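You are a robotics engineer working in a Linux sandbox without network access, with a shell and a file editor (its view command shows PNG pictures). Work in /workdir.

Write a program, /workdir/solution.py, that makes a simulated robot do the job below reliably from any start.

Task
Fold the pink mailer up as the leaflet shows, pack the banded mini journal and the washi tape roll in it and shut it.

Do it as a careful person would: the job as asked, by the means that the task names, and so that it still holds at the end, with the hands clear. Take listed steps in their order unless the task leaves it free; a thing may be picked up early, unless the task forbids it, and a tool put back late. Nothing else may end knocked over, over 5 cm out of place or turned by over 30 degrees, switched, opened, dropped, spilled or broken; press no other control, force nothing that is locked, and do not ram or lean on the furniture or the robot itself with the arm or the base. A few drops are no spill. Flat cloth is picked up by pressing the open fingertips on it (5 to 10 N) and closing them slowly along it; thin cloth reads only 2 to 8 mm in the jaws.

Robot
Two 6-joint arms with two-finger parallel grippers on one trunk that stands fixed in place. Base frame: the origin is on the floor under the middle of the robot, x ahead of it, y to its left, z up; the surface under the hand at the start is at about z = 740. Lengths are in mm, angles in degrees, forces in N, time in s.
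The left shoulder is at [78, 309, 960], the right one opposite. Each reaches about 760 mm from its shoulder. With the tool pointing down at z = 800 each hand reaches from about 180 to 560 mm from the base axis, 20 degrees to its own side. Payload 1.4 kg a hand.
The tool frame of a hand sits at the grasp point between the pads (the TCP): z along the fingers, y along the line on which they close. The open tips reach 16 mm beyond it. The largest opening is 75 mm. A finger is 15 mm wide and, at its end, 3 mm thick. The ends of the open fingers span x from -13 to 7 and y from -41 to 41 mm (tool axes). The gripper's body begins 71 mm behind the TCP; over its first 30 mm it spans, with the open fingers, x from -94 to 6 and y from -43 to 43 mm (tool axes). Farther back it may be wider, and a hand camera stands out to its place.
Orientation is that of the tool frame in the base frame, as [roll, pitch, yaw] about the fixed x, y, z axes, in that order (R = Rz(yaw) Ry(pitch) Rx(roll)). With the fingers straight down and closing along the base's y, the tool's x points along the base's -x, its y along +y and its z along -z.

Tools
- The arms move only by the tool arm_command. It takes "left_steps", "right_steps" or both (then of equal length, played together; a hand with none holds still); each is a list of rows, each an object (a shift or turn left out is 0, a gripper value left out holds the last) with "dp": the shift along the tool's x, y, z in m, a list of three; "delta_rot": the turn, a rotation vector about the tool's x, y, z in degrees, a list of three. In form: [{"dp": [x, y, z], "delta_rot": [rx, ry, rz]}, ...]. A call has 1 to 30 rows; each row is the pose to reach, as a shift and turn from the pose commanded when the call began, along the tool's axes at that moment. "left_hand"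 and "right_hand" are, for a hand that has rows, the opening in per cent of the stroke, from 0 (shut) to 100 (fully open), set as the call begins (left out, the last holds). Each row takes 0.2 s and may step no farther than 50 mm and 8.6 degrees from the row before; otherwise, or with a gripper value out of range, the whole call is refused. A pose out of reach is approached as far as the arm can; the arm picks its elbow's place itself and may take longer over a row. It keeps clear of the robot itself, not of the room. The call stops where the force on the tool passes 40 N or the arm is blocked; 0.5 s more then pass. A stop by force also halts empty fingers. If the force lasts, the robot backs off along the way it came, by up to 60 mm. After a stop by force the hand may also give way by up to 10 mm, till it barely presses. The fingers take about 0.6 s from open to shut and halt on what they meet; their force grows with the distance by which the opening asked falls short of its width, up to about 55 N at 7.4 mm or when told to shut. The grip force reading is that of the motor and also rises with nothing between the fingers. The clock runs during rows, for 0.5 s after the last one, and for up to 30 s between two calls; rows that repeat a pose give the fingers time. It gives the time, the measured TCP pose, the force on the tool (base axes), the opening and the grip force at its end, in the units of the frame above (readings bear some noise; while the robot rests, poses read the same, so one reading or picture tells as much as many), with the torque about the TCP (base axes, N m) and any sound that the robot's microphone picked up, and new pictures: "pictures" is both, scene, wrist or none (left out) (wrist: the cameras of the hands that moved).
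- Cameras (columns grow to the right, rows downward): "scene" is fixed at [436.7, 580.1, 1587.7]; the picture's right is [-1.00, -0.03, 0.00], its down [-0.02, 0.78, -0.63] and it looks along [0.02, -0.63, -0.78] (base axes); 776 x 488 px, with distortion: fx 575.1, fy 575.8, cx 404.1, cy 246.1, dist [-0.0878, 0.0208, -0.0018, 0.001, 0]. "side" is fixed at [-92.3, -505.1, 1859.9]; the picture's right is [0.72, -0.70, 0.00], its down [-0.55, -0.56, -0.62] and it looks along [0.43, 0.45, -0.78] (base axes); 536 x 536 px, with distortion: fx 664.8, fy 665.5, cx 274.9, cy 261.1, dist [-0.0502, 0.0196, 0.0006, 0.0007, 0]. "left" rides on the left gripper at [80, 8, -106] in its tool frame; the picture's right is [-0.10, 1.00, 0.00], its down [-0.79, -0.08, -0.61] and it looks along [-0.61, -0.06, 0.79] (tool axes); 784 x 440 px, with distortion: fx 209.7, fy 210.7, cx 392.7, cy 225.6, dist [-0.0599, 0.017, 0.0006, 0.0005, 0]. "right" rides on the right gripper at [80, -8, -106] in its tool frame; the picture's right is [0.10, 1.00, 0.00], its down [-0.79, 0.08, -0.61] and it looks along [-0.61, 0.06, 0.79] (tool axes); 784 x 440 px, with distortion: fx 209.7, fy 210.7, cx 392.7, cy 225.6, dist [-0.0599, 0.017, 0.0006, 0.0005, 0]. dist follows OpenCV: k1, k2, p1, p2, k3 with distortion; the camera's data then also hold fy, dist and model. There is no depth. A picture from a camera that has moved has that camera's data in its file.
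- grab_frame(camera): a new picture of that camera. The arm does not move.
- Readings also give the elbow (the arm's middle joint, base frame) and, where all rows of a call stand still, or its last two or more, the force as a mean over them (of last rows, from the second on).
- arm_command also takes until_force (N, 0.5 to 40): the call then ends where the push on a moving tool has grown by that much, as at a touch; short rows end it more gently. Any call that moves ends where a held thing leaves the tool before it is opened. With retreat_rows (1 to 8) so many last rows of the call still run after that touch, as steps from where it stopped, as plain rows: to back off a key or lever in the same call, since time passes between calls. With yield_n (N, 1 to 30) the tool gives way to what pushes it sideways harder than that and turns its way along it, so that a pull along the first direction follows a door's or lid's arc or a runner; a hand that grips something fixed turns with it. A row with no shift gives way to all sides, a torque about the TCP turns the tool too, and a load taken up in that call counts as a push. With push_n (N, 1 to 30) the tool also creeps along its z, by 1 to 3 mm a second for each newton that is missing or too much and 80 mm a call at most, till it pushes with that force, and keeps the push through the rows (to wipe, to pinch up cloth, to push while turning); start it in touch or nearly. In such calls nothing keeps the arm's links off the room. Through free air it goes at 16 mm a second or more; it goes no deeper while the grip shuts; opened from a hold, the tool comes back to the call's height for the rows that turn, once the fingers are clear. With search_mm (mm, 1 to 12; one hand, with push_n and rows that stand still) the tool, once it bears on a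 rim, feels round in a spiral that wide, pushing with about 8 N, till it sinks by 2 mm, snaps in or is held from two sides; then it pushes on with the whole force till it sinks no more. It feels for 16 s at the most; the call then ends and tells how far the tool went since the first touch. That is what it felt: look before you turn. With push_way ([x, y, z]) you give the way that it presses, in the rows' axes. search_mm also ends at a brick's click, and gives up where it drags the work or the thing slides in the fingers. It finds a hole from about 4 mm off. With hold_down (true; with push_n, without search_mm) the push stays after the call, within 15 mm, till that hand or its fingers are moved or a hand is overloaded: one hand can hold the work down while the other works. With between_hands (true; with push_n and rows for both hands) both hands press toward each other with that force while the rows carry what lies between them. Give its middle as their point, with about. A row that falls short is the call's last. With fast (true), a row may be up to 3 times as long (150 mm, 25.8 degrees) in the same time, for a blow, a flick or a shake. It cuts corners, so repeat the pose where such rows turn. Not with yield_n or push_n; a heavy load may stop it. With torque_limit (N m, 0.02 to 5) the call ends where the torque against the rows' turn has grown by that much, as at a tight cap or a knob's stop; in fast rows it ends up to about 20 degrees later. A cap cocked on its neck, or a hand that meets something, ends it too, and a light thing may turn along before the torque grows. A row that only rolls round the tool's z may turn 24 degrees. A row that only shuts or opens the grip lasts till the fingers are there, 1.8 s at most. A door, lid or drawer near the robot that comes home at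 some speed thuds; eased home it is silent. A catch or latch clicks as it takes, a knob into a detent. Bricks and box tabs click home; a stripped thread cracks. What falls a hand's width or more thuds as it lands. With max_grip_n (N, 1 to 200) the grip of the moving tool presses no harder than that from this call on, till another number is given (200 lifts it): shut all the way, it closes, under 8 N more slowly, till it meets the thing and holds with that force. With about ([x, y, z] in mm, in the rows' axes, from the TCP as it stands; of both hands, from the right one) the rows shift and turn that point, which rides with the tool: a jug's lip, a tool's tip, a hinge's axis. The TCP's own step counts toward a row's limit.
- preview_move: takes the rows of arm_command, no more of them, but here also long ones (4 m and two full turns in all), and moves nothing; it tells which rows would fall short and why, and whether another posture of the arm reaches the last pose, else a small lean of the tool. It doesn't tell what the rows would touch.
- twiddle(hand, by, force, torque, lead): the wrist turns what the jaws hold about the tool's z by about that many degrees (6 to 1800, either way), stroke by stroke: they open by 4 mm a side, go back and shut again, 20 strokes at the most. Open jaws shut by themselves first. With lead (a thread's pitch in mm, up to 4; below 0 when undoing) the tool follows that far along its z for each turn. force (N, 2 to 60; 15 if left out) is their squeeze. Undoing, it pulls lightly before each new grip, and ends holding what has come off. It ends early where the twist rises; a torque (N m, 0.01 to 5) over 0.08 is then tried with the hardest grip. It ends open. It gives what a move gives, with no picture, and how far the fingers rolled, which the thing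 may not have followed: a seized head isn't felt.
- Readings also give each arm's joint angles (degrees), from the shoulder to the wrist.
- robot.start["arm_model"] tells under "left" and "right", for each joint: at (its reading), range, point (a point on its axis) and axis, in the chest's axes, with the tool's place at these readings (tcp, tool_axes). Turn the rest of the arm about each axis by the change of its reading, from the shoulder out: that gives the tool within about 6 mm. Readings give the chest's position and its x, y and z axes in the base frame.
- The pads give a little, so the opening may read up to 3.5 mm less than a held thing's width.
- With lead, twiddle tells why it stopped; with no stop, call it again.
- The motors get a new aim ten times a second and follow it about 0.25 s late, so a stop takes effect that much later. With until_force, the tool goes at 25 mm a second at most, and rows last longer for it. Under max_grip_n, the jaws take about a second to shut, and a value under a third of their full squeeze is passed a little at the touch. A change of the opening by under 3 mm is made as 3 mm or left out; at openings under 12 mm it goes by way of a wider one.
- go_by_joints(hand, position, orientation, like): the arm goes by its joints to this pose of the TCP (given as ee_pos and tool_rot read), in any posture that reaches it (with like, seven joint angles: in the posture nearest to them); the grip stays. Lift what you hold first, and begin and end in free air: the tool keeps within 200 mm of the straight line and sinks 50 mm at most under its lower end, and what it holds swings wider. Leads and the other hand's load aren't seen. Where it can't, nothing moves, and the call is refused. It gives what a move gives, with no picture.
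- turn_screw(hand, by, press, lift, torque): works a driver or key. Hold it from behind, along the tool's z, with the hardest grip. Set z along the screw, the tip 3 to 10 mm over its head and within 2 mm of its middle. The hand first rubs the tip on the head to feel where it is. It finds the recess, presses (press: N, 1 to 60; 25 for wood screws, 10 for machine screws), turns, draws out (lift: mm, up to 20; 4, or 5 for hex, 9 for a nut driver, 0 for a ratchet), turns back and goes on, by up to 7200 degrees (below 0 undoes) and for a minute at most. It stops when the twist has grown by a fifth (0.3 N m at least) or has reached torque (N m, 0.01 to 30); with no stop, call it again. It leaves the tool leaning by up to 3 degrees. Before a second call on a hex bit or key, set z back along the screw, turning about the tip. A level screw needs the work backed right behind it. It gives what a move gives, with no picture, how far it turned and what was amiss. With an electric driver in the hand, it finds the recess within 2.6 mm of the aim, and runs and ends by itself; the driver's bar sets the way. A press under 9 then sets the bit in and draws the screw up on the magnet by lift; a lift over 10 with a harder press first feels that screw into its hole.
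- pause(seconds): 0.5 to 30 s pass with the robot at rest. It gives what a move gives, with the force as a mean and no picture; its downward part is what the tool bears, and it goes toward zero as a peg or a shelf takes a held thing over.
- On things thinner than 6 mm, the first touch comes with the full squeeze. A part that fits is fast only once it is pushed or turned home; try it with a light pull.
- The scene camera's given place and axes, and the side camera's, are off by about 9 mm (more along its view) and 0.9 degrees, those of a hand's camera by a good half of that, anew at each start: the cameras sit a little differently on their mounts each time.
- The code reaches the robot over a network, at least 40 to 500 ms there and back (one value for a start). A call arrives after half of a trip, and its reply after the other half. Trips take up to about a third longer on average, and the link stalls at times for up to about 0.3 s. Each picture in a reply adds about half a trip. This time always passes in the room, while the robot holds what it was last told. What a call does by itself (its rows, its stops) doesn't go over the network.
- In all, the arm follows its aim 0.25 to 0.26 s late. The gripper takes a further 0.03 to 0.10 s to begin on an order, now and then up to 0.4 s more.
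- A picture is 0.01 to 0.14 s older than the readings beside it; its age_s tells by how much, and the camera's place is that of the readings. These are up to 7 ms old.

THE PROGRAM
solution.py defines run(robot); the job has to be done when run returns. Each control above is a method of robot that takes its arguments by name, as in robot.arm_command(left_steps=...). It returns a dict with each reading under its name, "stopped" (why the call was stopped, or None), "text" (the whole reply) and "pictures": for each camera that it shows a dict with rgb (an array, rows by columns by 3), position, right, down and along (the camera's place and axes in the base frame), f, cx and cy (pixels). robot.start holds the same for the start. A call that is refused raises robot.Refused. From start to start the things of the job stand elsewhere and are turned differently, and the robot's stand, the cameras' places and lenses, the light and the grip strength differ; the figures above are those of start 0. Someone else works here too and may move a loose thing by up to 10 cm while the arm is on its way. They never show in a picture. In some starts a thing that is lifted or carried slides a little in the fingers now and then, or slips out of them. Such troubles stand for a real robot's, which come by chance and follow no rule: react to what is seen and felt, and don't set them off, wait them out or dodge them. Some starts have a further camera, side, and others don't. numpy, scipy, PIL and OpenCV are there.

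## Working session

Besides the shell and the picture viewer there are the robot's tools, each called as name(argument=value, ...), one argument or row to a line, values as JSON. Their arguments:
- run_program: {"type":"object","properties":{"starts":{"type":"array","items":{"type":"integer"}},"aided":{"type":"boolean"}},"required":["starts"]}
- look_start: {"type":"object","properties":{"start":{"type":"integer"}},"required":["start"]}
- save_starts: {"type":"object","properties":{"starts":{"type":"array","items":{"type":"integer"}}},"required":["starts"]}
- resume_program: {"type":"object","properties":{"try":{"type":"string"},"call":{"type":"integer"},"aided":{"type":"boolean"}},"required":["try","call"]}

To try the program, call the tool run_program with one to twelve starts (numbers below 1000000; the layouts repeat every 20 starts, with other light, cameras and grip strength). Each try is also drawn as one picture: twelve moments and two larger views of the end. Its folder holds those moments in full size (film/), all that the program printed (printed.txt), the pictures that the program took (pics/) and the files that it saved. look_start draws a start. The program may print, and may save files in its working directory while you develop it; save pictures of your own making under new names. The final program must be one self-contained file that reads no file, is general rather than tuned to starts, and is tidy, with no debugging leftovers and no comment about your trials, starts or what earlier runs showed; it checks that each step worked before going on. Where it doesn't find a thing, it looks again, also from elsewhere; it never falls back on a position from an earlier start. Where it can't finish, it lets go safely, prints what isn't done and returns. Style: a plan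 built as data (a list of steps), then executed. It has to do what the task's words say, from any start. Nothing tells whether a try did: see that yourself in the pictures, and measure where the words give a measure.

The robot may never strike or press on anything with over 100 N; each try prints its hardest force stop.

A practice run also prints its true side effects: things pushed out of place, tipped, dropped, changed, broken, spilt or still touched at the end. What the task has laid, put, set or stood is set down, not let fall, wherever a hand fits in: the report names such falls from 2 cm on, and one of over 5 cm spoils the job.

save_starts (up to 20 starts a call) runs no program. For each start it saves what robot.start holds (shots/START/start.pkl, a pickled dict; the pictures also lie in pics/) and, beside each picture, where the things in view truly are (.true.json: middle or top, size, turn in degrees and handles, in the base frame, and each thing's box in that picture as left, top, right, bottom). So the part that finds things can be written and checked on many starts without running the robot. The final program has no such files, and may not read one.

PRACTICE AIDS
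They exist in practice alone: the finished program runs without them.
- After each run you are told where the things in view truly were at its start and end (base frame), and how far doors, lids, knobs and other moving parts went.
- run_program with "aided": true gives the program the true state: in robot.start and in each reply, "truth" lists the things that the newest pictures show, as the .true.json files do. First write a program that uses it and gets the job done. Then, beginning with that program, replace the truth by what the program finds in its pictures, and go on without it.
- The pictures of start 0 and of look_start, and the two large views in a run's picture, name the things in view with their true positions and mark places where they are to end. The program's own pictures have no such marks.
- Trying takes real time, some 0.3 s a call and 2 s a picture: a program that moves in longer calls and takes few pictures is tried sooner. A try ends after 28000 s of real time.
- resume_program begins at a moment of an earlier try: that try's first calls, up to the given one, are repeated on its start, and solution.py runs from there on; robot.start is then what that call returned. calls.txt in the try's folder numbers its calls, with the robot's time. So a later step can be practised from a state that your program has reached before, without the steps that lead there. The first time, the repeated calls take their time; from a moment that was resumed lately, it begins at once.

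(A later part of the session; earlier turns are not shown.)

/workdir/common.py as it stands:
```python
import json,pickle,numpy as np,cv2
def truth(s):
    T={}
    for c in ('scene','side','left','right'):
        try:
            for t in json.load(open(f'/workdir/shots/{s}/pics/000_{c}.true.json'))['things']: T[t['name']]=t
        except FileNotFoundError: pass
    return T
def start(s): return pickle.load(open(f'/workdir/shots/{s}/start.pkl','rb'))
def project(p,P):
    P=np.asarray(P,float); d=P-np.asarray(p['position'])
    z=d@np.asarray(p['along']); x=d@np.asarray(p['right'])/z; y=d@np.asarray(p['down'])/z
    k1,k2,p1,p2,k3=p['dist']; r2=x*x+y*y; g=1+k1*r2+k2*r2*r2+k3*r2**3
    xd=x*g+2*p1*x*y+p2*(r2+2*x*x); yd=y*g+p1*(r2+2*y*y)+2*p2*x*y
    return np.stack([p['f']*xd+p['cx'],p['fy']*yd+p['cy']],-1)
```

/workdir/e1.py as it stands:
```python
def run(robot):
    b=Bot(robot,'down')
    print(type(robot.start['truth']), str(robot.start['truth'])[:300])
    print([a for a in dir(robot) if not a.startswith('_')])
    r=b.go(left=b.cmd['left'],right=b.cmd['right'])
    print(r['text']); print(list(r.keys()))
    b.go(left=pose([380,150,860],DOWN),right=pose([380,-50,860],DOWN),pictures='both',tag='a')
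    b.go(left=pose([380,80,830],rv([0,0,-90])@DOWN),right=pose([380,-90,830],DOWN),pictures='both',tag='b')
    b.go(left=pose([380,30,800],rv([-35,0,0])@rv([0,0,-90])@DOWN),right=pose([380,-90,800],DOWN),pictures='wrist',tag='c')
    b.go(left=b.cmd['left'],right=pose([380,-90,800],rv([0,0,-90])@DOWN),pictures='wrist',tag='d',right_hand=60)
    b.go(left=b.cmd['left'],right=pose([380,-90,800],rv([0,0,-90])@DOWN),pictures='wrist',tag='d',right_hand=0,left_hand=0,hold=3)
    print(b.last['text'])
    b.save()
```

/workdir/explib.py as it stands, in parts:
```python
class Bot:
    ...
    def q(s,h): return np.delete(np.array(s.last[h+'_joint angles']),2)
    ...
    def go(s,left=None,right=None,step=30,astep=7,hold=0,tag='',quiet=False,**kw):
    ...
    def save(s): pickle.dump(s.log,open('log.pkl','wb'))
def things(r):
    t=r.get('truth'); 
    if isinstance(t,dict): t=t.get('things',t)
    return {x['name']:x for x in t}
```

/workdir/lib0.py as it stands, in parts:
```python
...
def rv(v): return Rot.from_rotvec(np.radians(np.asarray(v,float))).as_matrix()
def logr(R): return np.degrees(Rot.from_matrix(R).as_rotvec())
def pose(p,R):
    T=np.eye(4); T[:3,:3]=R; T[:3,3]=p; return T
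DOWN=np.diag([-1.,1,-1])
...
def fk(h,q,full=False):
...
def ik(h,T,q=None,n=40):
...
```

```bash
cd /workdir; ls runs/003_start0 runs/003_start0/pics runs/003_start0/film; head -c 700 runs/003_start0/printed.txt; cat runs/003_start0/calls.txt | cut -c1-200; cat > mont.py <<'E'
import sys,cv2,numpy as np,glob
out=sys.argv[1]; cols=int(sys.argv[2]); W=int(sys.argv[3]); fs=sys.argv[4:]
ims=[]
for f in fs:
    crop=None
    if '@' in f: f,c=f.split('@'); crop=list(map(int,c.split(',')))
    im=cv2.imread(f)
    if crop: im=im[crop[1]:crop[3],crop[0]:crop[2]]
    im=cv2.resize(im,(W,int(im.shape[0]*W/im.shape[1])),interpolation=cv2.INTER_AREA if W<im.shape[1] else cv2.INTER_CUBIC)
    cv2.putText(im,f.split('/')[-1][:-4],(4,14),0,0.5,(0,255,255),1); ims.append(im)
rows=[]
for i in range(0,len(ims),cols):
    g=ims[i:i+cols]; H=max(x.shape[0] for x in g)
    r=np.hstack([np.pad(x,((0,H-x.shape[0]),(0,0),(0,0))) for x in g]); rows.append(np.pad(r,((0,0),(0,cols*W-r.shape[1]),(0,0))))
cv2.imwrite(out,np.vstack(rows))
E
P=runs/003_start0/pics; python3 mont.py v/m.png 2 784 $P/00[3-6]_left.png $P/003_scene.png $P/006_right.png
```

```text
runs/003_start0:
calls.txt
film
film.png
log.pkl
pics
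printed.txt
solution.py

runs/003_start0/film:
00_0s.png
01_0s.png
02_4s.png
03_4s.png
04_4s.png
05_8s.png
06_8s.png
07_14s.png
08_14s.png
09_14s.png
10_17s.png
11_17s.png

runs/003_start0/pics:
000_left.json
000_left.png
000_right.json
000_right.png
000_scene.json
000_scene.png
000_side.json
000_side.png
002_left.json
002_left.png
002_right.json
002_right.png
002_scene.json
002_scene.png
003_left.json
003_left.png
003_right.json
003_right.png
003_scene.json
003_scene.png
004_left.json
004_left.png
004_right.json
004_right.png
005_left.json
005_left.png
005_right.json
005_right.png
007_left.json
007_left.png
007_right.json
007_right.png
<class 'list'> [{'name': 'pink mailer', 'centre': [390.0, 70.0, 741.0], 'size': [176.0, 103.0, 3.0], 'yaw': -108.0, 'tilt': 0, 'foot_top_z': [740.0, 743.0]}, {'name': 'banded mini journal', 'centre': [508.0, -229.0, 752.0], 'size': [53.0, 74.0, 16.0], 'yaw': -5.0, 'tilt': 0, 'foot_top_z': [744.0, 760.0]}, {'name':
['Refused', 'start']
1  left cmd [ 284.8  430.6 1004.5] err [0.1 0.1 0. ] [ 1.   0.1 -0. ] F [0.  0.  0.4] w 75.1 
1  right cmd [ 378.3 -224.3  952.1] err [ 0.  -0.1  0. ] [ 0.5 -0.3 -0.1] F [ 0.4 -0.4  0.6] w 75.1 
time: 1.0
left_ee_pos: [284.9, 430.7, 1004.5]
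left_tool_rot: [179.0, -0.1, -180.0]
left_contact_force: [0.0, 0.0, 0.4]
left_mean force: [0.35, 0.06, -0.1]
left_torque: 1 1.0 s arm_command
2 4.0 s arm_command
3 8.2 s arm_command
4 10.5 s arm_command
5 14.3 s arm_command
6 16.6 s arm_command[ WARN:0@0.049] global loadsave.cpp:275 findDecoder imread_('runs/003_start0/pics/006_right.png'): can't open/read file: check file path/integrity
Traceback (most recent call last):
  File "/workdir/mont.py", line 9, in <module>
    im=cv2.resize(im,(W,int(im.shape[0]*W/im.shape[1])),interpolation=cv2.INTER_AREA if W<im.shape[1] else cv2.INTER_CUBIC)
                            ^^^^^^^^
AttributeError: 'NoneType' object has no attribute 'shape'
```

View /workdir/v/m.png

```text
The path /workdir/v/m.png does not exist. Please provide a valid path.
```

```bash
cd /workdir; P=runs/003_start0/pics; python3 mont.py v/m.png 2 784 $P/00[3457]_left.png $P/003_scene.png $P/007_right.png
```

```text
(no output)
```

View /workdir/v/m.png

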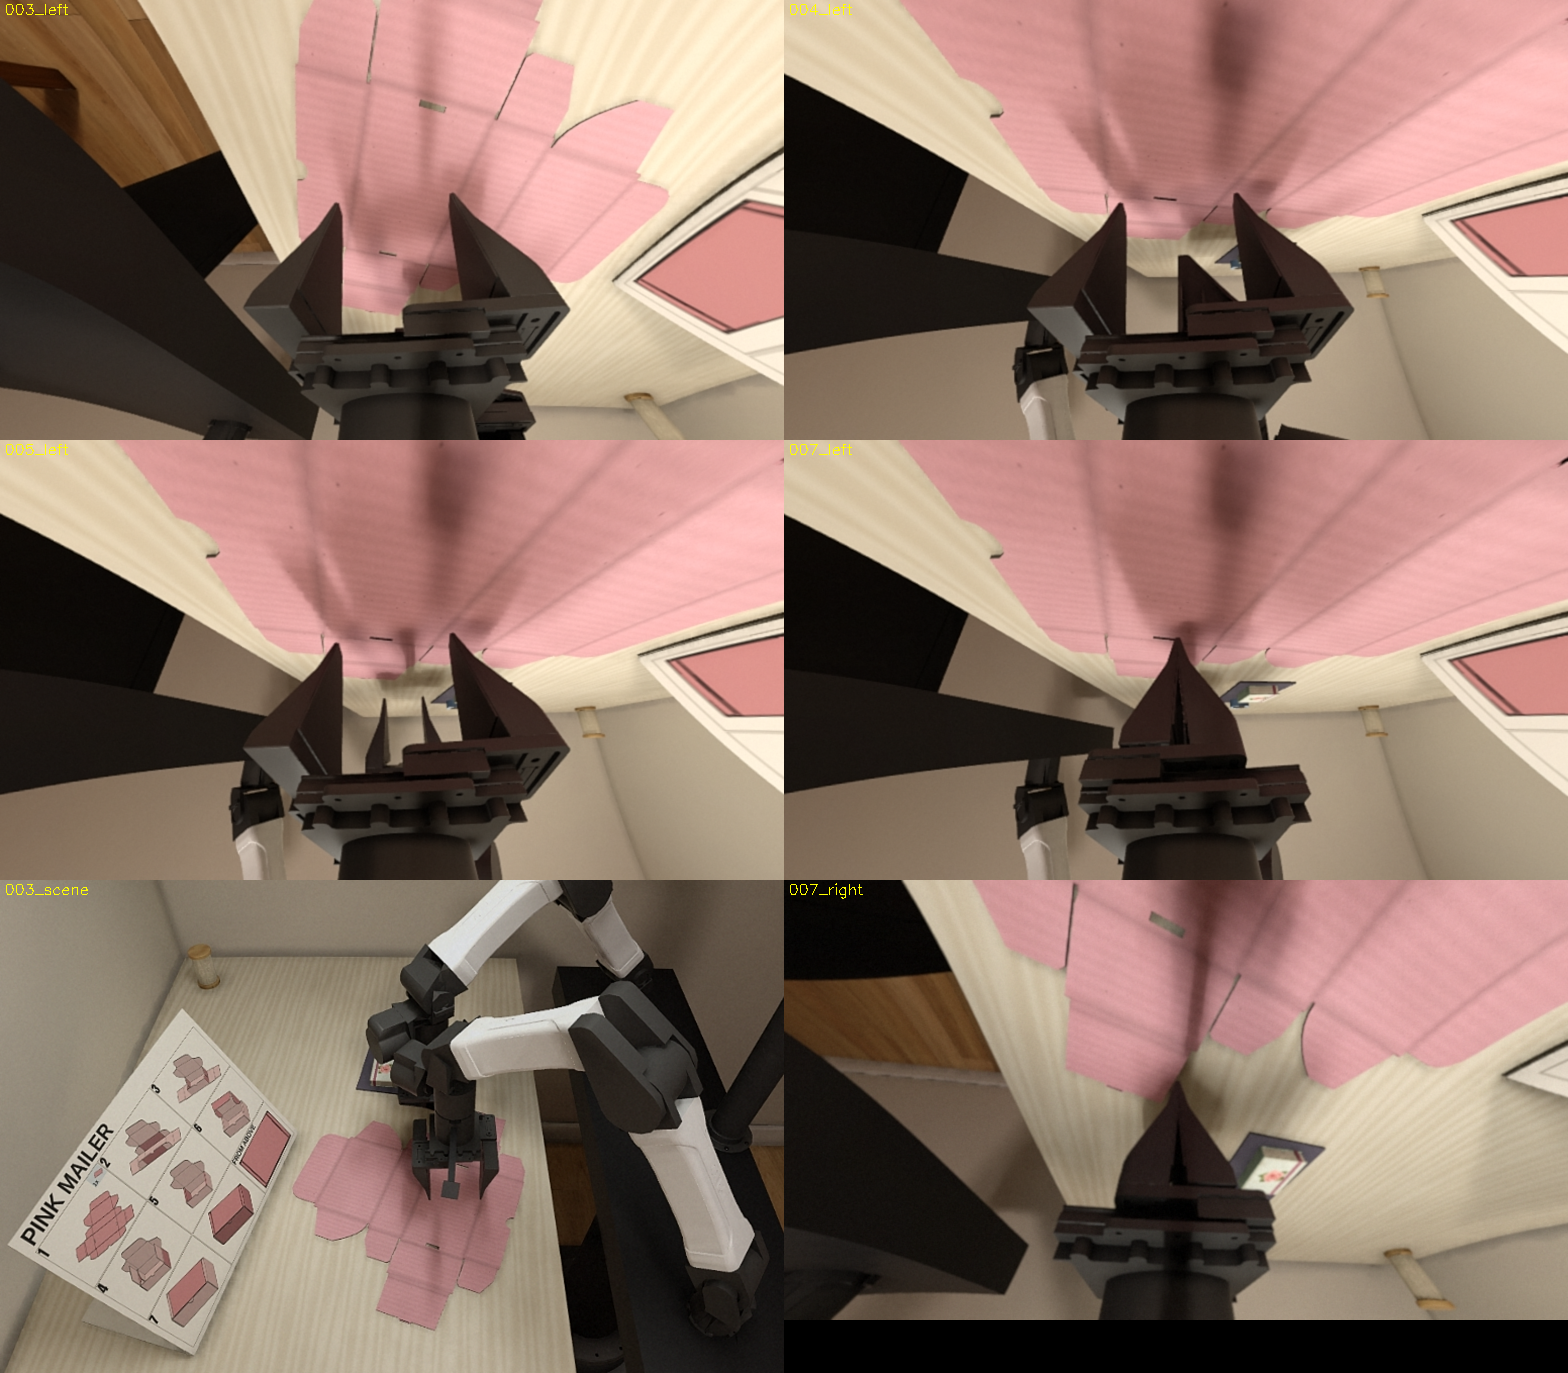

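```bash
cd /workdir; cat > prof.py <<'E'
from common import *
exec(open('lib0.py').read())
out=[]
def view(p,T,plane,off):
    S=3.0
    us=np.arange(-130,110,1/S); zs=np.arange(-230,40,1/S)
    U,Z=np.meshgrid(us,zs)
    L=np.stack([U,U*0+off,Z],-1) if plane=='xz' else np.stack([U*0+off,U,Z],-1)
    uv=project(p,L@T[:3,:3].T+T[:3,3]).astype(np.float32)
    im=cv2.remap(p['rgb'],uv[...,0],uv[...,1],cv2.INTER_CUBIC)
    im=(255*(im/255.)**0.55).astype(np.uint8)[...,::-1].copy(); o=im.copy()
    for x in range(-120,110,20): cv2.line(o,(int((x+130)*S),0),(int((x+130)*S),2000),(0,0,255),1); cv2.putText(im,str(x),(int((x+130)*S)-10,12),0,0.4,(255,0,0),1)
    for z in range(-220,40,20): cv2.line(o,(0,int((z+230)*S)),(2000,int((z+230)*S)),(0,0,255),1); cv2.putText(im,str(z),(0,int((z+230)*S)),0,0.4,(255,0,0),1)
    return cv2.addWeighted(im,0.8,o,0.2,0)
d=start(3); T=pose(d['left_ee_pos'],Rot.from_euler('xyz',d['left_tool_rot'],degrees=True).as_matrix())
a=view(d['pictures']['scene'],T,'xz',38)
d=start(5); T=pose(d['left_ee_pos'],Rot.from_euler('xyz',d['left_tool_rot'],degrees=True).as_matrix())
b=view(d['pictures']['scene'],T,'xz',38)
cv2.imwrite('v/m.png',np.hstack([a,b]))
E
python3 prof.py; P=runs/003_start0/pics; python3 mont.py v/m2.png 3 500 $P/004_left.png@370,230,470,330 $P/005_left.png@360,230,460,330  $P/007_left.png@345,180,445,280
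```

```text
(no output)
```

View /workdir/v/m.png

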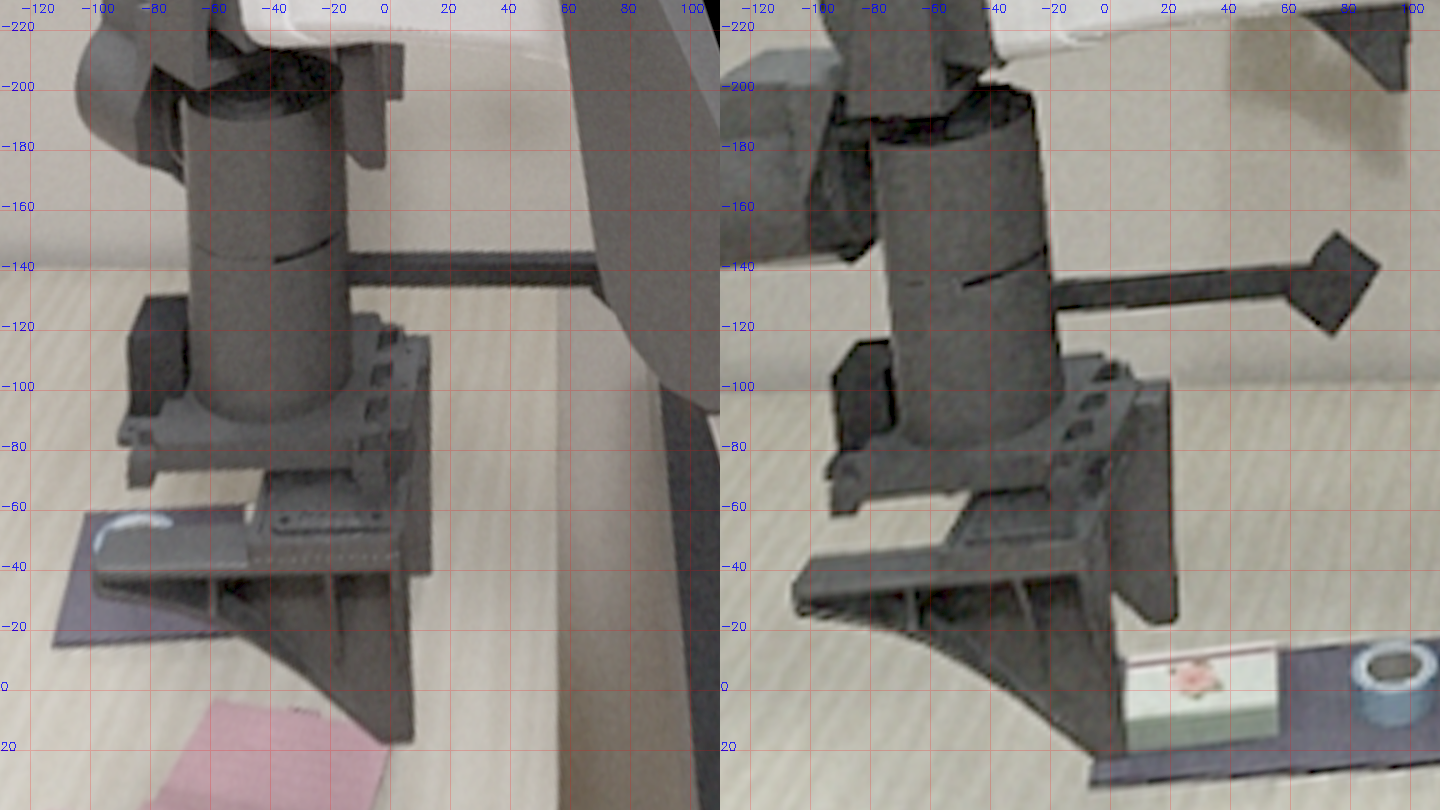

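View /workdir/v/m2.png

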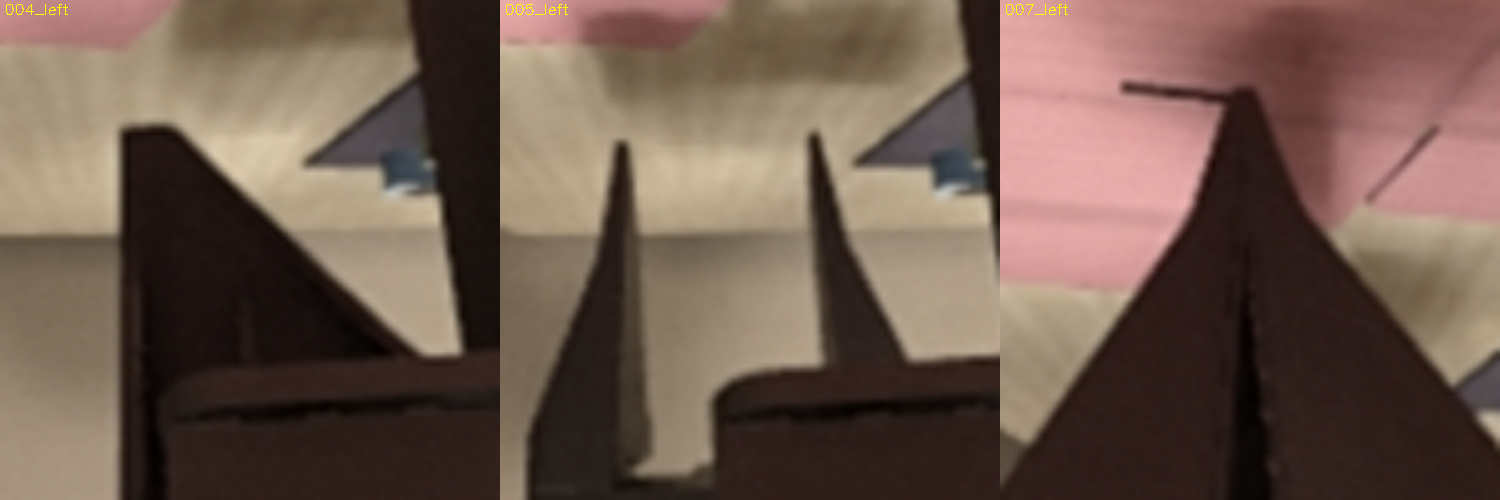

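```bash
cd /workdir
cat > vis0.py <<'E'
def project(cam,P):
    d=(np.asarray(P,float)-cam['T'][:3,3])@cam['T'][:3,:3]
    z=np.maximum(d[...,2],1e-3); x=d[...,0]/z; y=d[...,1]/z
    k1,k2,p1,p2,k3=cam['dist']; r2=np.minimum(x*x+y*y,6.0); g=1+k1*r2+k2*r2*r2+k3*r2**3
    return np.stack([cam['f']*(x*g+2*p1*x*y+p2*(r2+2*x*x))+cam['cx'],cam['fy']*(y*g+p1*(r2+2*y*y)+2*p2*x*y)+cam['cy']],-1)
def camera(p):
    c=dict(p); R=np.array([p['right'],p['down'],p['along']],float).T; U,_,V=np.linalg.svd(R); c['T']=pose(p['position'],U@V); return c
def rays(cam,uv):
    uv=np.asarray(uv,float); K=np.array([[cam['f'],0,cam['cx']],[0,cam['fy'],cam['cy']],[0,0,1]])
    n=cv2.undistortPointsIter(uv.reshape(-1,1,2),K,np.asarray(cam['dist'],float),None,None,(3,30,1e-7)).reshape(-1,2)
    return np.c_[n,np.ones(len(n))]@cam['T'][:3,:3].T
def pinkness(rgb):
    f=np.log(rgb.astype(np.float32)+8); return f[...,0]*0.6+f[...,2]*0.4-f[...,1]
HALF=[(0,-99),(7,-102),(10,-109),(85,-109),(85,-107.5),(107,-106),(133,-91),(133,-58),(130,-55),(130,-53),(146,-53),(148,-49),(153,-49),(210,-45.5),(210,-8.5),(210,8.5),(210,45.5),(153,49),(148,49),(146,53),(130,53),(130,55),(133,58),(133,91),(107,106),(85,107.5),(85,109.5),(77,109.5),(77,113),(90,116),(105,126),(118,142),(126.5,155),(126.5,185),(77,202),(77,209.5),(73,209.5),(73,241),(70.3,251),(63,258.3),(53,261),(0,261)]
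def outline(step=4):
    H=np.array(HALF,float); O=np.vstack([H,(H*[-1,1])[-2:0:-1]]); P=[];N=[];I=[]
    for i in range(len(O)):
        a,b=O[i],O[(i+1)%len(O)]; L=np.linalg.norm(b-a)
        if L<9 or (abs(a[0])==210 and abs(a[1])<9 and abs(b[1])<9): continue
        n=max(1,int((L-5)/step)); t=(b-a)/L
        for k in range(n): P.append(a+t*(2.5+(L-5)*(k+.5)/n)); N.append([t[1],-t[0]]); I.append(i)
    return np.array(P),np.array(N),np.array(I)
def fit_flat(cam,M,radii=(30,16,8,4,3,3),th=1.0):
    """returns camera pose in the mailer frame"""
    pk=cv2.GaussianBlur(pinkness(cam['rgb']),(0,0),0.8); lum=cam['rgb'].astype(np.float32).mean(2); H,W=pk.shape
    P2,N2,I=outline(); c=dict(cam); c['T']=np.linalg.inv(M)@cam['T']; T0=c['T'].copy()
    P=np.c_[P2,np.full(len(P2),th)]; Tn=np.c_[-N2[:,1],N2[:,0],N2[:,0]*0]
    for r in radii:
        uv=project(c,P); t=project(c,P+Tn*.5)-uv; t/=np.linalg.norm(t,axis=1)[:,None]+1e-9; n=np.c_[t[:,1],-t[:,0]]
        n*=np.sign(np.sum(n*(project(c,P+np.c_[N2,N2[:,0]*0])-uv),1))[:,None]
        s=np.arange(-r-3,r+3.1,0.5); G=(uv[:,None]+s[None,:,None]*n[:,None]).astype(np.float32)
        pr=cv2.remap(pk,G[...,0],G[...,1],cv2.INTER_LINEAR); lu=cv2.remap(lum,G[...,0],G[...,1],cv2.INTER_LINEAR)
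        g=pr[:,4:-8]-pr[:,8:-4]; g*=(lu[:,:-12]>0.45*np.median(lu))&(lu[:,12:]>0.45*np.median(lu)); ss=s[6:-6]
        k=np.argmax(g*(1-0.3*(ss/r)**2),1); i=np.arange(len(k)); k=np.clip(k,2,len(ss)-3)
        a,b,d=g[i,k-2],g[i,k],g[i,k+2]; off=ss[k]+np.clip(0.5*(a-d)/np.minimum(a-2*b+d,-1e-6),-1,1)
        ok=(b>0.06)&(uv[:,0]>4)&(uv[:,0]<W-4)&(uv[:,1]>4)&(uv[:,1]<H-4)&(((P-c['T'][:3,3])@c['T'][:3,2])>20)
        tgt=uv+off[:,None]*n
        for it in range(4):
            u=project(c,P); e=np.sum((tgt-u)*n,1); J=[]
            for j in range(6):
                d=np.zeros(6); d[j]=0.01; c2=dict(c); c2['T']=pose(c['T'][:3,3]+d[:3],rv(d[3:])@c['T'][:3,:3]); J.append(np.sum((project(c2,P)-u)*n,1)/0.01)
            J=np.array(J).T; w=ok/(1+(e/max(0.6,r/6))**2)
            pri=np.diag([1/15.]*3+[1/3.]*3)**2*max(1,r/3)**2; x=np.r_[c['T'][:3,3]-T0[:3,3],logr(c['T'][:3,:3]@T0[:3,:3].T)]
            A=J.T@(w[:,None]*J)+pri; d=np.linalg.solve(A,J.T@(w*e)-pri@x); c['T']=pose(c['T'][:3,3]+d[:3],rv(d[3:])@c['T'][:3,:3])
    return c['T'],dict(n=int((ok&(abs(e)<1)).sum()),rms=np.median(abs(e[ok])),uv=u,tgt=tgt,ok=ok,e=e,I=I,P=P,cov=np.linalg.inv(A),nn=n,N2=N2)
def mailer_T(t): return pose([t['centre'][0],t['centre'][1],740],rv([0,0,t['yaw']]))
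E
cat > e2.py <<'E'
def run(robot):
    b=Bot(robot,'down'); M=mailer_T(things(robot.start)['pink mailer']); rng=np.random.default_rng(0)
    b.go(left=pose([250,330,950],DOWN),right=pose([300,-300,950],DOWN),quiet=True)
    for h,sg in (('left',1),('right',-1)):
        n=0
        while n<16:
            p=(M@[rng.uniform(-130,130),rng.uniform(-60,100),rng.uniform(70,170),1])[:3]
            R=rv([rng.uniform(-30,30),rng.uniform(-35,15),0])@rv([0,0,rng.uniform(-100,100)])@DOWN
            T=pose(p,R); q,e,a=ik(h,T,b.q(h))
            cam=p+R@[80,0,-106]
            if e>1 or a>1 or (q<QLO+8).any() or (q>QHI-8).any() or cam[0]<190 or cam[2]<860: continue
            b.go(**{h:T},pictures='wrist',quiet=True,hold=1); n+=1
            if b.last['stopped']: print(b.last['stopped'])
        b.go(**{h:pose([250,330*sg,950],DOWN)},quiet=True)
    b.save()
E
cat lib0.py vis0.py explib.py e2.py > solution.py
```

```text
(no output)
```

run_program(
  starts=[0],
  aided=true,
)

```text
start 0: the program ran to its end; ended at 117 s after 35 calls; force stops 0; side effects: none; picture: runs/004_start0/film.png
truly, at the start (base frame, mm): pink mailer middle [390.0, 70.0, 741.0], turned -108.0 degrees; banded mini journal middle [508.0, -229.0, 752.0], turned -5.0 degrees; pink mailer inside top [394.0, 69.0, 743.0], turned -108.0 degrees; washi tape roll middle [495.0, -323.0, 752.0], turned 171.0 degrees; order board middle [503.0, -269.0, 742.0], turned -9.0 degrees; pink mailer right inner wall middle [333.0, -102.0, 741.0], turned to -0.0 degrees (shut 90.0, open 0.0); pink mailer right wall top middle [343.0, -72.0, 741.0], turned to -0.0 degrees (shut 90.0, open 0.0); pink mailer right back ear middle [431.0, -57.0, 741.0], turned to 0.0 degrees (shut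 90.0, open 0.0); pink mailer right outer wall middle [353.0, -42.0, 741.0], turned to -0.0 degrees (shut 90.0, open 0.0); pink mailer right lid wing middle [511.0, -73.0, 741.0], turned to 0.0 degrees (shut 90.0, open 0.0); pink mailer right front ear middle [281.0, -7.0, 741.0], turned to -0.0 degrees (shut 90.0, open 0.0); pink mailer left front ear middle [349.0, 197.0, 741.0], turned to -0.0 degrees (shut 90.0, open 0.0); pink mailer back wall middle [467.0, 45.0, 741.0], turned to -0.0 degrees (shut 90.0, open 0.0); pink mailer left inner wall middle [447.0, 242.0, 741.0], turned to -0.0 degrees (shut 90.0, open 0.0); pink mailer lid middle [542.0, 20.0, 741.0], turned to -0.0 degrees (shut 90.0, open 0.0); pink mailer left wall top middle [437.0, 212.0, 741.0], turned to -0.0 degrees (shut 90.0, open 0.0)
truly, at the end (base frame, mm): pink mailer middle [390.0, 70.0, 741.0], turned -108.0 degrees; banded mini journal middle [508.0, -229.0, 752.0], turned -5.0 degrees; pink mailer inside top [394.0, 69.0, 743.0], turned -108.0 degrees; washi tape roll middle [495.0, -323.0, 752.0], turned 171.0 degrees; pink mailer right back ear middle [431.0, -57.0, 741.0], turned to 0.0 degrees (shut 90.0, open 0.0); pink mailer right outer wall middle [353.0, -42.0, 741.0], turned to -0.0 degrees (shut 90.0, open 0.0); pink mailer right wall top middle [343.0, -72.0, 741.0], turned to -0.0 degrees (shut 90.0, open 0.0); pink mailer right inner wall middle [333.0, -102.0, 741.0], turned to -0.0 degrees (shut 90.0, open 0.0); pink mailer back wall middle [467.0, 45.0, 741.0], turned to -0.0 degrees (shut 90.0, open 0.0); pink mailer right lid wing middle [511.0, -73.0, 741.0], turned to 0.0 degrees (shut 90.0, open 0.0); pink mailer right front ear middle [281.0, -7.0, 741.0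], turned to -0.0 degrees (shut 90.0, open 0.0); pink mailer lid middle [542.0, 20.0, 741.0], turned to -0.0 degrees (shut 90.0, open 0.0); pink mailer front wall middle [314.0, 95.0, 741.0], turned to 0.0 degrees (shut 90.0, open 0.0); pink mailer tuck flap middle [613.0, -4.0, 741.0], turned to -0.0 degrees (shut 90.0, open 0.0); pink mailer left back ear middle [499.0, 147.0, 741.0], turned to 0.0 degrees (shut 90.0, open 0.0); pink mailer left outer wall middle [427.0, 181.0, 741.0], turned to -0.0 degrees (shut 90.0, open 0.0)
truly, parts that move: pink mailer right inner wall turns from 90 (shut) to 0 (open) degrees: -0 at the start, -0 to -0 on the way, -0 at the end; pink mailer right wall top turns from 90 (shut) to 0 (open) degrees: -0 at the start, -0 to -0 on the way, -0 at the end; pink mailer right back ear turns from 90 (shut) to 0 (open) degrees: 0 at the start, 0 to 0 on the way, 0 at the end; pink mailer right outer wall turns from 90 (shut) to 0 (open) degrees: -0 at the start, -0 to -0 on the way, -0 at the end; pink mailer right lid wing turns from 90 (shut) to 0 (open) degrees: 0 at the start, 0 to 0 on the way, 0 at the end; pink mailer right front ear turns from 90 (shut) to 0 (open) degrees: -0 at the start, -0 to -0 on the way, -0 at the end; pink mailer left front ear turns from 90 (shut) to 0 (open) degrees: -0 at the start, -0 to -0 on the way, -0 at the end; pink mailer back wall turns from 90 (shut) to 0 (open) degrees: -0 at the start, -0 to -0 on the way, -0 at the end
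```

```bash
cd /workdir; cat > a2.py <<'E'
import sys
exec(open('lib0.py').read()); exec(open('vis0.py').read()); exec(open('explib.py').read())
log=pickle.load(open('runs/004_start0/log.pkl','rb'))
M=mailer_T({'centre':[390,70],'yaw':-108.0}); D=[]; ims=[]
for tag,cmd,r in log:
    for h,p in r.get('pictures',{}).items():
        cam=camera(p); Tm=pose(r[h+'_ee_pos'],Rot.from_euler('xyz',r[h+'_tool_rot'],degrees=True).as_matrix())
        Tc,inf=fit_flat(cam,M); X=np.linalg.inv(Tm)@cam['T']; Tt=M@Tc@np.linalg.inv(X); q=np.delete(r[h+'_joint angles'],2)
        print(h[0],q.round(0),'trk',(Tm-cmd[h])[:3,3],'true-read',(Tt-Tm)[:3,3],logr(Tt[:3,:3]@Tm[:3,:3].T),inf['n'],round(inf['rms'],2))
        D.append((h,q,Tm,M@Tc,X,inf,cmd[h],r))
        im=p['rgb'][...,::-1].copy()
        for u,o in zip(inf['uv'],inf['ok']):
            if abs(u).max()<2000: cv2.circle(im,tuple(np.round(u).astype(int).tolist()),1,(0,160,0) if o else (255,0,0),-1)
        ims.append(im)
print(X.round(3).tolist())
pickle.dump(D,open('D2.pkl','wb'))
cv2.imwrite('v/m.png',np.vstack([np.hstack(ims[i:i+2]) for i in (0,18)]))
E
time python3 a2.py
```

```text
l [ 23.  33. 115.  25.  62. 108.] trk [ 1.2  2.6 -7.1] true-read [ 3.6  8.8 -5.2] [1.5 3.  0.5] 161 0.29
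l [37. 31. 94. 51. 70. 47.] trk [-0.3  2.9 -7.7] true-read [ 8.3  7.8 -2.9] [2.6 2.4 0.6] 189 0.16
l [ 14.  38. 100.  36.  70.  45.] trk [-1.2  3.7 -6.4] true-read [ 2.6  5.2 -0.7] [1.  2.9 0.2] 171 0.29
l [ 46.  54.  64.  66. 106.   9.] trk [ 2.   4.  -5.1] true-read [ 6.6  7.  -1.8] [2.5 2.  0.5] 156 0.28
l [31. 52. 46. 71. 87. -5.] trk [-0.1  2.4 -4.7] true-read [ 2.   6.7 -2.3] [2.  2.6 0.5] 178 0.15
l [ 46.  37.  86.  57. 124.  71.] trk [ 1.8  0.7 -1. ] true-read [ 6.5  9.5 -2.2] [3.2 2.3 1.1] 185 0.19
l [ 48.  30. 107.  42. 120. -43.] trk [-1.5  3.5 -7.9] true-read [ 3.6  7.6 -4.6] [2.5 2.  0.3] 143 0.14
l [ 33.  23. 117.  26. 106.  65.] trk [-2.4  3.1 -7.7] true-read [ 2.2  7.6 -3.3] [2.4 3.1 0.3] 168 0.26
l [10. 43. 85. 44. 69. 96.] trk [-1.6  1.9 -4.7] true-read [-0.6  7.2 -3.6] [ 0.5  3.  -0. ] 142 0.19
l [ 45.  37.  78.  60.  97. 102.] trk [ 0.   1.  -5.1] true-read [ 6.4 12.8 -5.9] [3.1 2.6 0.6] 211 0.14
l [ 39.  38.  81.  55. 129.  83.] trk [ -0.9   0.8 -10.3] true-read [ 1.4  8.9 -3.7] [2.7 2.8 0.4] 153 0.16
l [ 13.  36.  82.  56.  63. -82.] trk [-0.6  1.8 -4. ] true-read [-3.5  1.5 -1.1] [-0.   2.5  0.6] 223 0.14
l [ 37.  37.  74.  58.  66. -48.] trk [ 0.8  2.4 -8.5] true-read [ 3.   6.4 -2.9] [1.8 2.3 0.3] 152 0.1
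l [ 38.  26.  94.  46. 107. -17.] trk [-1.8  1.7 -8.4] true-read [ 2.7  7.2 -3.9] [1.9 2.5 0.3] 223 0.18
l [42. 35. 98. 35. 85. 53.] trk [ 2.1  4.6 -4.8] true-read [ 7.3 10.6 -4.4] [3.1 2.3 0.5] 184 0.15
l [36. 55. 60. 67. 83. 61.] trk [-0.2  1.6 -8.9] true-read [ 6.7  8.4 -2.2] [2.5 2.1 0.3] 158 0.3
r [ 31.  30.  96.  58.  81. 102.] trk [-1.5 -1.6  0.6] true-read [ 3.4 -6.7 -1.1] [-1.8  0.9  0.5] 177 0.21
r [ 41.  59.  54.  43.  86. -23.] trk [ 2.5 -1.5  4.8] true-read [ 0.4 -9.7 -4.5] [-2.2  0.9  0. ] 149 0.15
r [ 28.  20. 129.  -1.  73.  96.] trk [-1.   1.6 -0.1] true-read [-0.3 -6.  -6.8] [-1.7  1.5  0.4] 177 0.19
r [ 26.  49.  60.  68.  60. -23.] trk [1.8 2.  3.4] true-read [ 0.7 -6.6 -1.7] [-1.8  1.4  0.4] 209 0.13
r [ 36.  30. 106.  38.  81. 103.] trk [ 0.8  2.1 -0.8] true-read [ 2.3 -8.6 -3. ] [-2.1  1.1  0.4] 159 0.27
r [ 43.  59.  41.  56. 103.  35.] trk [0.8 1.1 6.7] true-read [-0.2 -5.5 -4.4] [-2.5  1.2 -0. ] 160 0.2
r [ 62.  37.  76.  45. 118.   3.] trk [ 1.5  0.5 -2.5] true-read [  2.  -11.8  -4.3] [-2.3  0.3  0.6] 172 0.17
r [ 37.  43.  76.  71. 106. 100.] trk [ 1.8  2.1 -0.2] true-read [ 2.  -3.1 -0.1] [-1.9  0.7  0.9] 133 0.16
r [ 52.  52.  72.  26. 105.  69.] trk [1.5 0.  2.4] true-read [ 1.3 -9.1 -7.4] [-2.6  0.7  0. ] 153 0.24
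r [ 28.  33.  86.  63.  71. 102.] trk [ 1.9  0.8 -1. ] true-read [ 1.4 -4.6 -3.2] [-1.8  1.2  0.8] 183 0.22
r [51. 51. 54. 71. 99. -7.] trk [ 0.  -0.1 -1.2] true-read [ 1.9 -9.8 -1.6] [-2.1  0.5  0.4] 204 0.17
r [30. 43. 90. 24. 81. 67.] trk [ 0.1  0.8 -2.3] true-read [-1.6 -5.  -4.7] [-2.   1.6  0.3] 139 0.16
r [ 27.  42.  75.  72.  90. 110.] trk [-0.3  2.2  1.9] true-read [ 2.  -1.7 -0.7] [-1.8  1.   0.8] 131 0.18
r [ 28.  42.  74.  73.  89. 117.] trk [-28.3 -54.   34.8] true-read [ 3.  -4.2 -0.7] [-1.8  1.   0.6] 129 0.19
r [ 27.  43.  74.  74.  89. 118.] trk [ 47.4 -53.5 -47.9] true-read [ 2.2 -2.6 -0.4] [-1.8  0.8  0.8] 127 0.22
r [ 26.  53.  59.  87.  80. 111.] trk [ 37.5 -20.2 -37.3] true-read [ 3.3 -2.4 -0.2] [-1.9  0.9  0.9] 132 0.15
[[0.097, -0.787, -0.61, 78.717], [0.995, 0.076, 0.06, -7.768], [-0.001, -0.613, 0.79, -106.309], [0.0, 0.0, 0.0, 1.0]]
real	0m1.344s
user	0m1.382s
sys	0m0.165s
```

View /workdir/v/m.png

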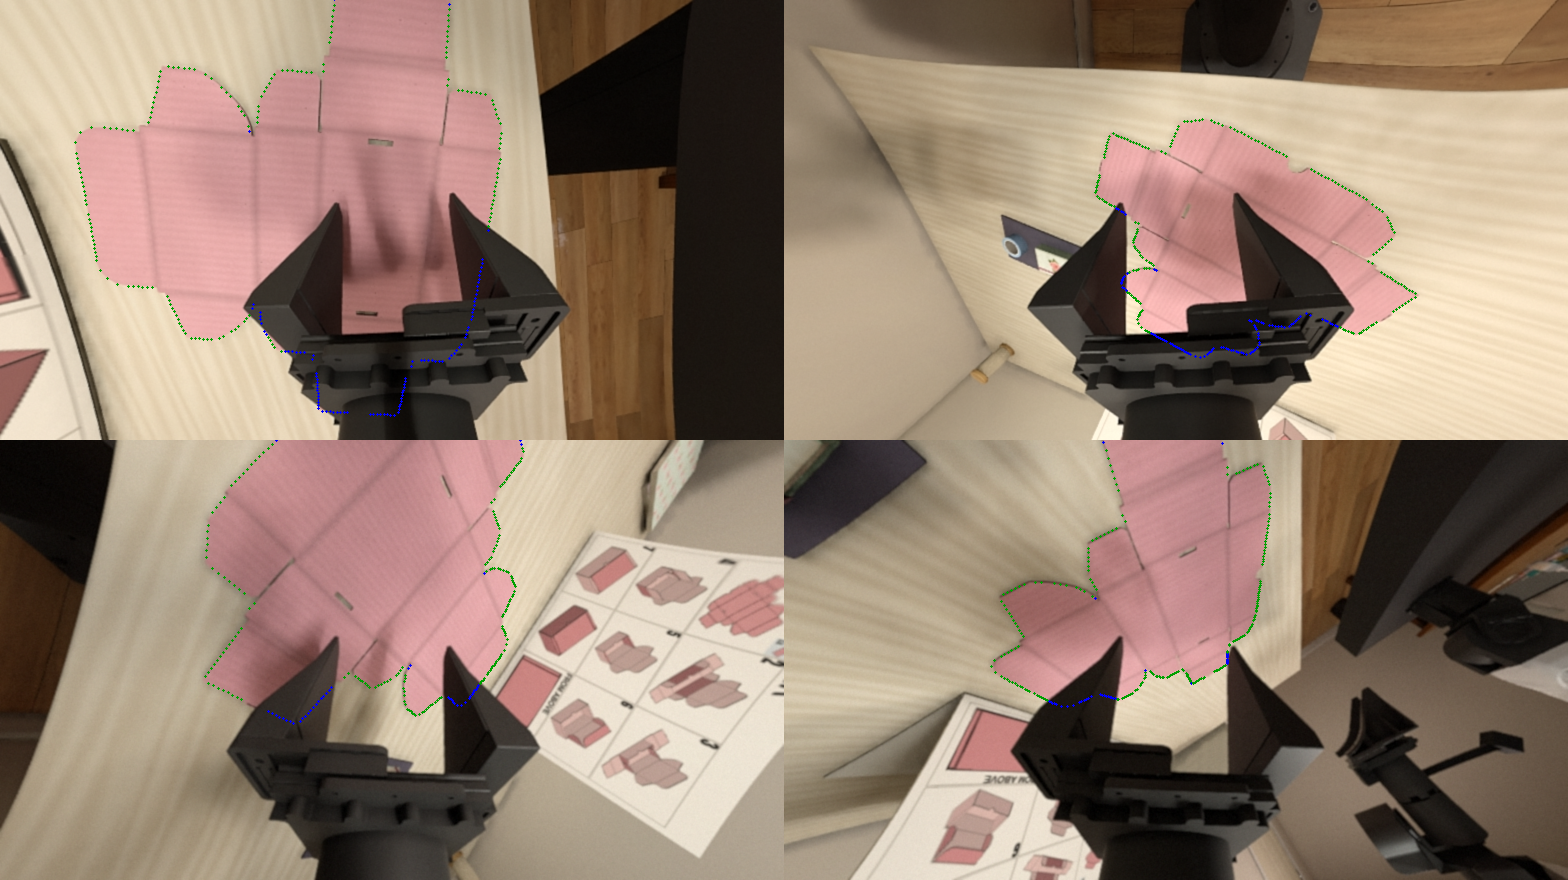

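```bash
cd /workdir; cat > a2b.py <<'E'
exec(open('lib0.py').read())
from scipy.optimize import least_squares
D=pickle.load(open('D2.pkl','rb'))
def grav(h,q):
    T,J,ps=fk(h,q,True); ax=J[3:].T
    # point masses: upper arm, forearm, wrist, hand
    ms=[(1.24,(ps[1]+ps[2])/2,1),(0.85,(ps[2]+ps[3])/2,2),(0.46,ps[4],3),(0.35,ps[5],4),(0.6,(T@[-44,0,-90,1])[:3],5)]
    return np.array([sum(np.cross((p-ps[i])/1000,[0,0,-9.81*m])@ax[i] for m,p,l in ms if l>=i) for i in range(6)])
np.set_printoptions(precision=2)
for mode in ('off','off+comp','off+comp+back','off+trk'):
  for h in ('left','right'):
    d=[x for x in D if x[0]==h][:13 if h=='right' else 16]; G=[grav(h,x[1]) for x in d]; X0=np.mean([x[4] for x in d],0)
    dq=[x[1]-ik(h,x[6],x[1])[0] for x in d]
    def res(v,pr=True):
        out=[]; Mx=pose([v[18],v[19],0],np.eye(3))@pose([390,70,740],rv([0,0,v[20]]))@pose([-390,-70,-740],np.eye(3))
        for x,g,e in zip(d,G,dq):
            q=x[1]+v[:6]
            if 'comp' in mode: q=q+v[6:12]*g
            if 'back' in mode: q=q+v[21:27]*np.tanh(g/0.05)
            if 'trk' in mode: q=q+v[21:27]*e+v[6:12]*g
            T=fk(h,q)@np.linalg.inv(fk(h,x[1]))@x[2]; T=T@pose(v[12:15],rv(v[15:18]))
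            O=Mx@x[3]@np.linalg.inv(x[4])
            out+=[(O-T)[:3,3],3*logr(O[:3,:3]@T[:3,:3].T)]
        o=np.concatenate(out)
        return np.r_[o,v[:6]/3,v[6:12]/2,v[12:15]/5,v[15:18]/1,v[18:21]/0.3,v[21:]/2] if pr else o.reshape(-1,6)
    s=least_squares(res,np.zeros(27)); r=res(s.x,False)
    print(mode,h,'rms',r.std(0)/[1,1,1,3,3,3],'\n  off',s.x[:6],'comp',s.x[6:12],'he',s.x[12:18],'M',s.x[18:21],'b',s.x[21:])
print(np.array(G).round(2)[:4]); print(np.array(dq).round(2))
E
python3 a2b.py
```

```text
off left rms [1.68 2.07 1.51 0.25 0.25 0.22] 
  off [-1.11  1.81 -2.35  3.59 -0.2  -0.48] comp [ 0. -0.  0.  0. -0.  0.] he [-3.26 -0.76  0.56 -0.56 -0.23  0.1 ] M [-0.9   0.59  0.18] b [0. 0. 0. 0. 0. 0.]
off right rms [1.08 1.77 0.99 0.14 0.25 0.18] 
  off [-0.45  0.94 -0.58  1.54  0.99 -0.12] comp [ 0.  0.  0. -0.  0.  0.] he [ 1.58  0.28 -2.66  0.08  0.08  0.01] M [-0.47 -0.36 -0.93] b [0. 0. 0. 0. 0. 0.]
off+comp left rms [1.42 2.02 1.34 0.29 0.22 0.22] 
  off [-1.12  3.1  -2.59  3.22 -0.19 -0.5 ] comp [-0.   -0.12  0.02  1.01 -0.79 -0.  ] he [-3.1  -0.69 -0.27 -0.53 -0.23  0.08] M [-0.74  0.48  0.18] b [0. 0. 0. 0. 0. 0.]
off+comp right rms [0.98 1.68 0.87 0.13 0.18 0.17] 
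  off [-0.46  1.15 -0.8   1.49  0.91 -0.13] comp [ 0.   -0.03  0.01  0.67 -0.14  0.  ] he [ 1.32  0.23 -1.48  0.09 -0.02 -0.03] M [-0.4  -0.29 -0.87] b [0. 0. 0. 0. 0. 0.]
off+comp+back left rms [1.42 2.02 1.33 0.29 0.23 0.22] 
  off [-1.12  2.16 -1.82  2.14 -0.18 -0.5 ] comp [-0.   -0.12  0.02  0.85 -0.75  0.  ] he [-3.06 -0.7  -0.28 -0.52 -0.22  0.08] M [-0.74  0.48  0.18] b [-0.    0.96 -0.81  1.15 -0.01  0.  ]
off+comp+back right rms [1.05 1.58 0.89 0.16 0.17 0.18] 
  off [-0.46  0.81 -0.63  1.47  0.88 -0.17] comp [ 0.   -0.03  0.03  0.51 -0.71 -0.  ] he [ 1.24  0.1  -1.48  0.12 -0.04 -0.03] M [-0.39 -0.29 -0.84] b [-0.    0.36 -0.28  0.14  0.11  0.  ]
off+trk left rms [1.06 1.59 1.18 0.24 0.28 0.19] 
  off [-1.13  2.41 -2.72  3.49  0.74 -0.45] comp [ 0.   -0.04  0.01  1.27  0.01 -0.  ] he [-3.17 -1.21  0.26 -0.4  -0.26  0.09] M [-0.53  0.34  0.16] b [ 0.6   0.1  -0.08  0.15 -1.05  0.34]
off+trk right rms [0.88 1.23 0.65 0.16 0.14 0.21] 
  off [-0.33  0.85 -0.98  1.47  0.93 -0.11] comp [ 0.   -0.01  0.08  0.75  0.13  0.  ] he [ 0.02  1.02 -1.33  0.08 -0.09 -0.02] M [-0.3  -0.19 -0.82] b [ 1.44  0.   -0.17 -0.    0.27 -0.11]
[[ 0.    8.    4.32  0.09  0.09 -0.  ]
 [ 0.   11.7   5.3   0.81  0.04 -0.  ]
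 [ 0.    6.74  4.18  0.98  0.14  0.  ]
 [ 0.   10.44  4.77  0.25  0.29  0.  ]]
[[-0.19 -0.56  0.77 -0.34 -0.14 -0.24]
 [-0.22 -0.71  0.44 -0.28  0.42  0.41]
 [ 0.07  0.21  0.07 -0.34 -0.4  -0.11]
 [-0.11 -0.37  0.04 -0.41 -0.64  0.27]
 [ 0.    0.32 -0.1  -0.59 -0.51  0.1 ]
 [-0.08 -1.08  0.78 -0.62 -0.19  0.37]
 [-0.28  0.39 -0.24 -0.08 -0.5   0.33]
 [ 0.21  0.51 -0.85  0.16  0.2  -0.02]
 [ 0.02 -0.25  0.01 -0.06  0.44  0.41]
 [-0.01  0.31 -0.14 -0.37 -0.07 -0.25]
 [-0.22  0.34 -0.38  0.29 -0.37  0.25]
 [ 0.06  0.41 -0.13 -0.29 -0.01 -0.  ]
 [ 0.14 -0.76  0.83 -0.99 -0.46 -0.3 ]]
```

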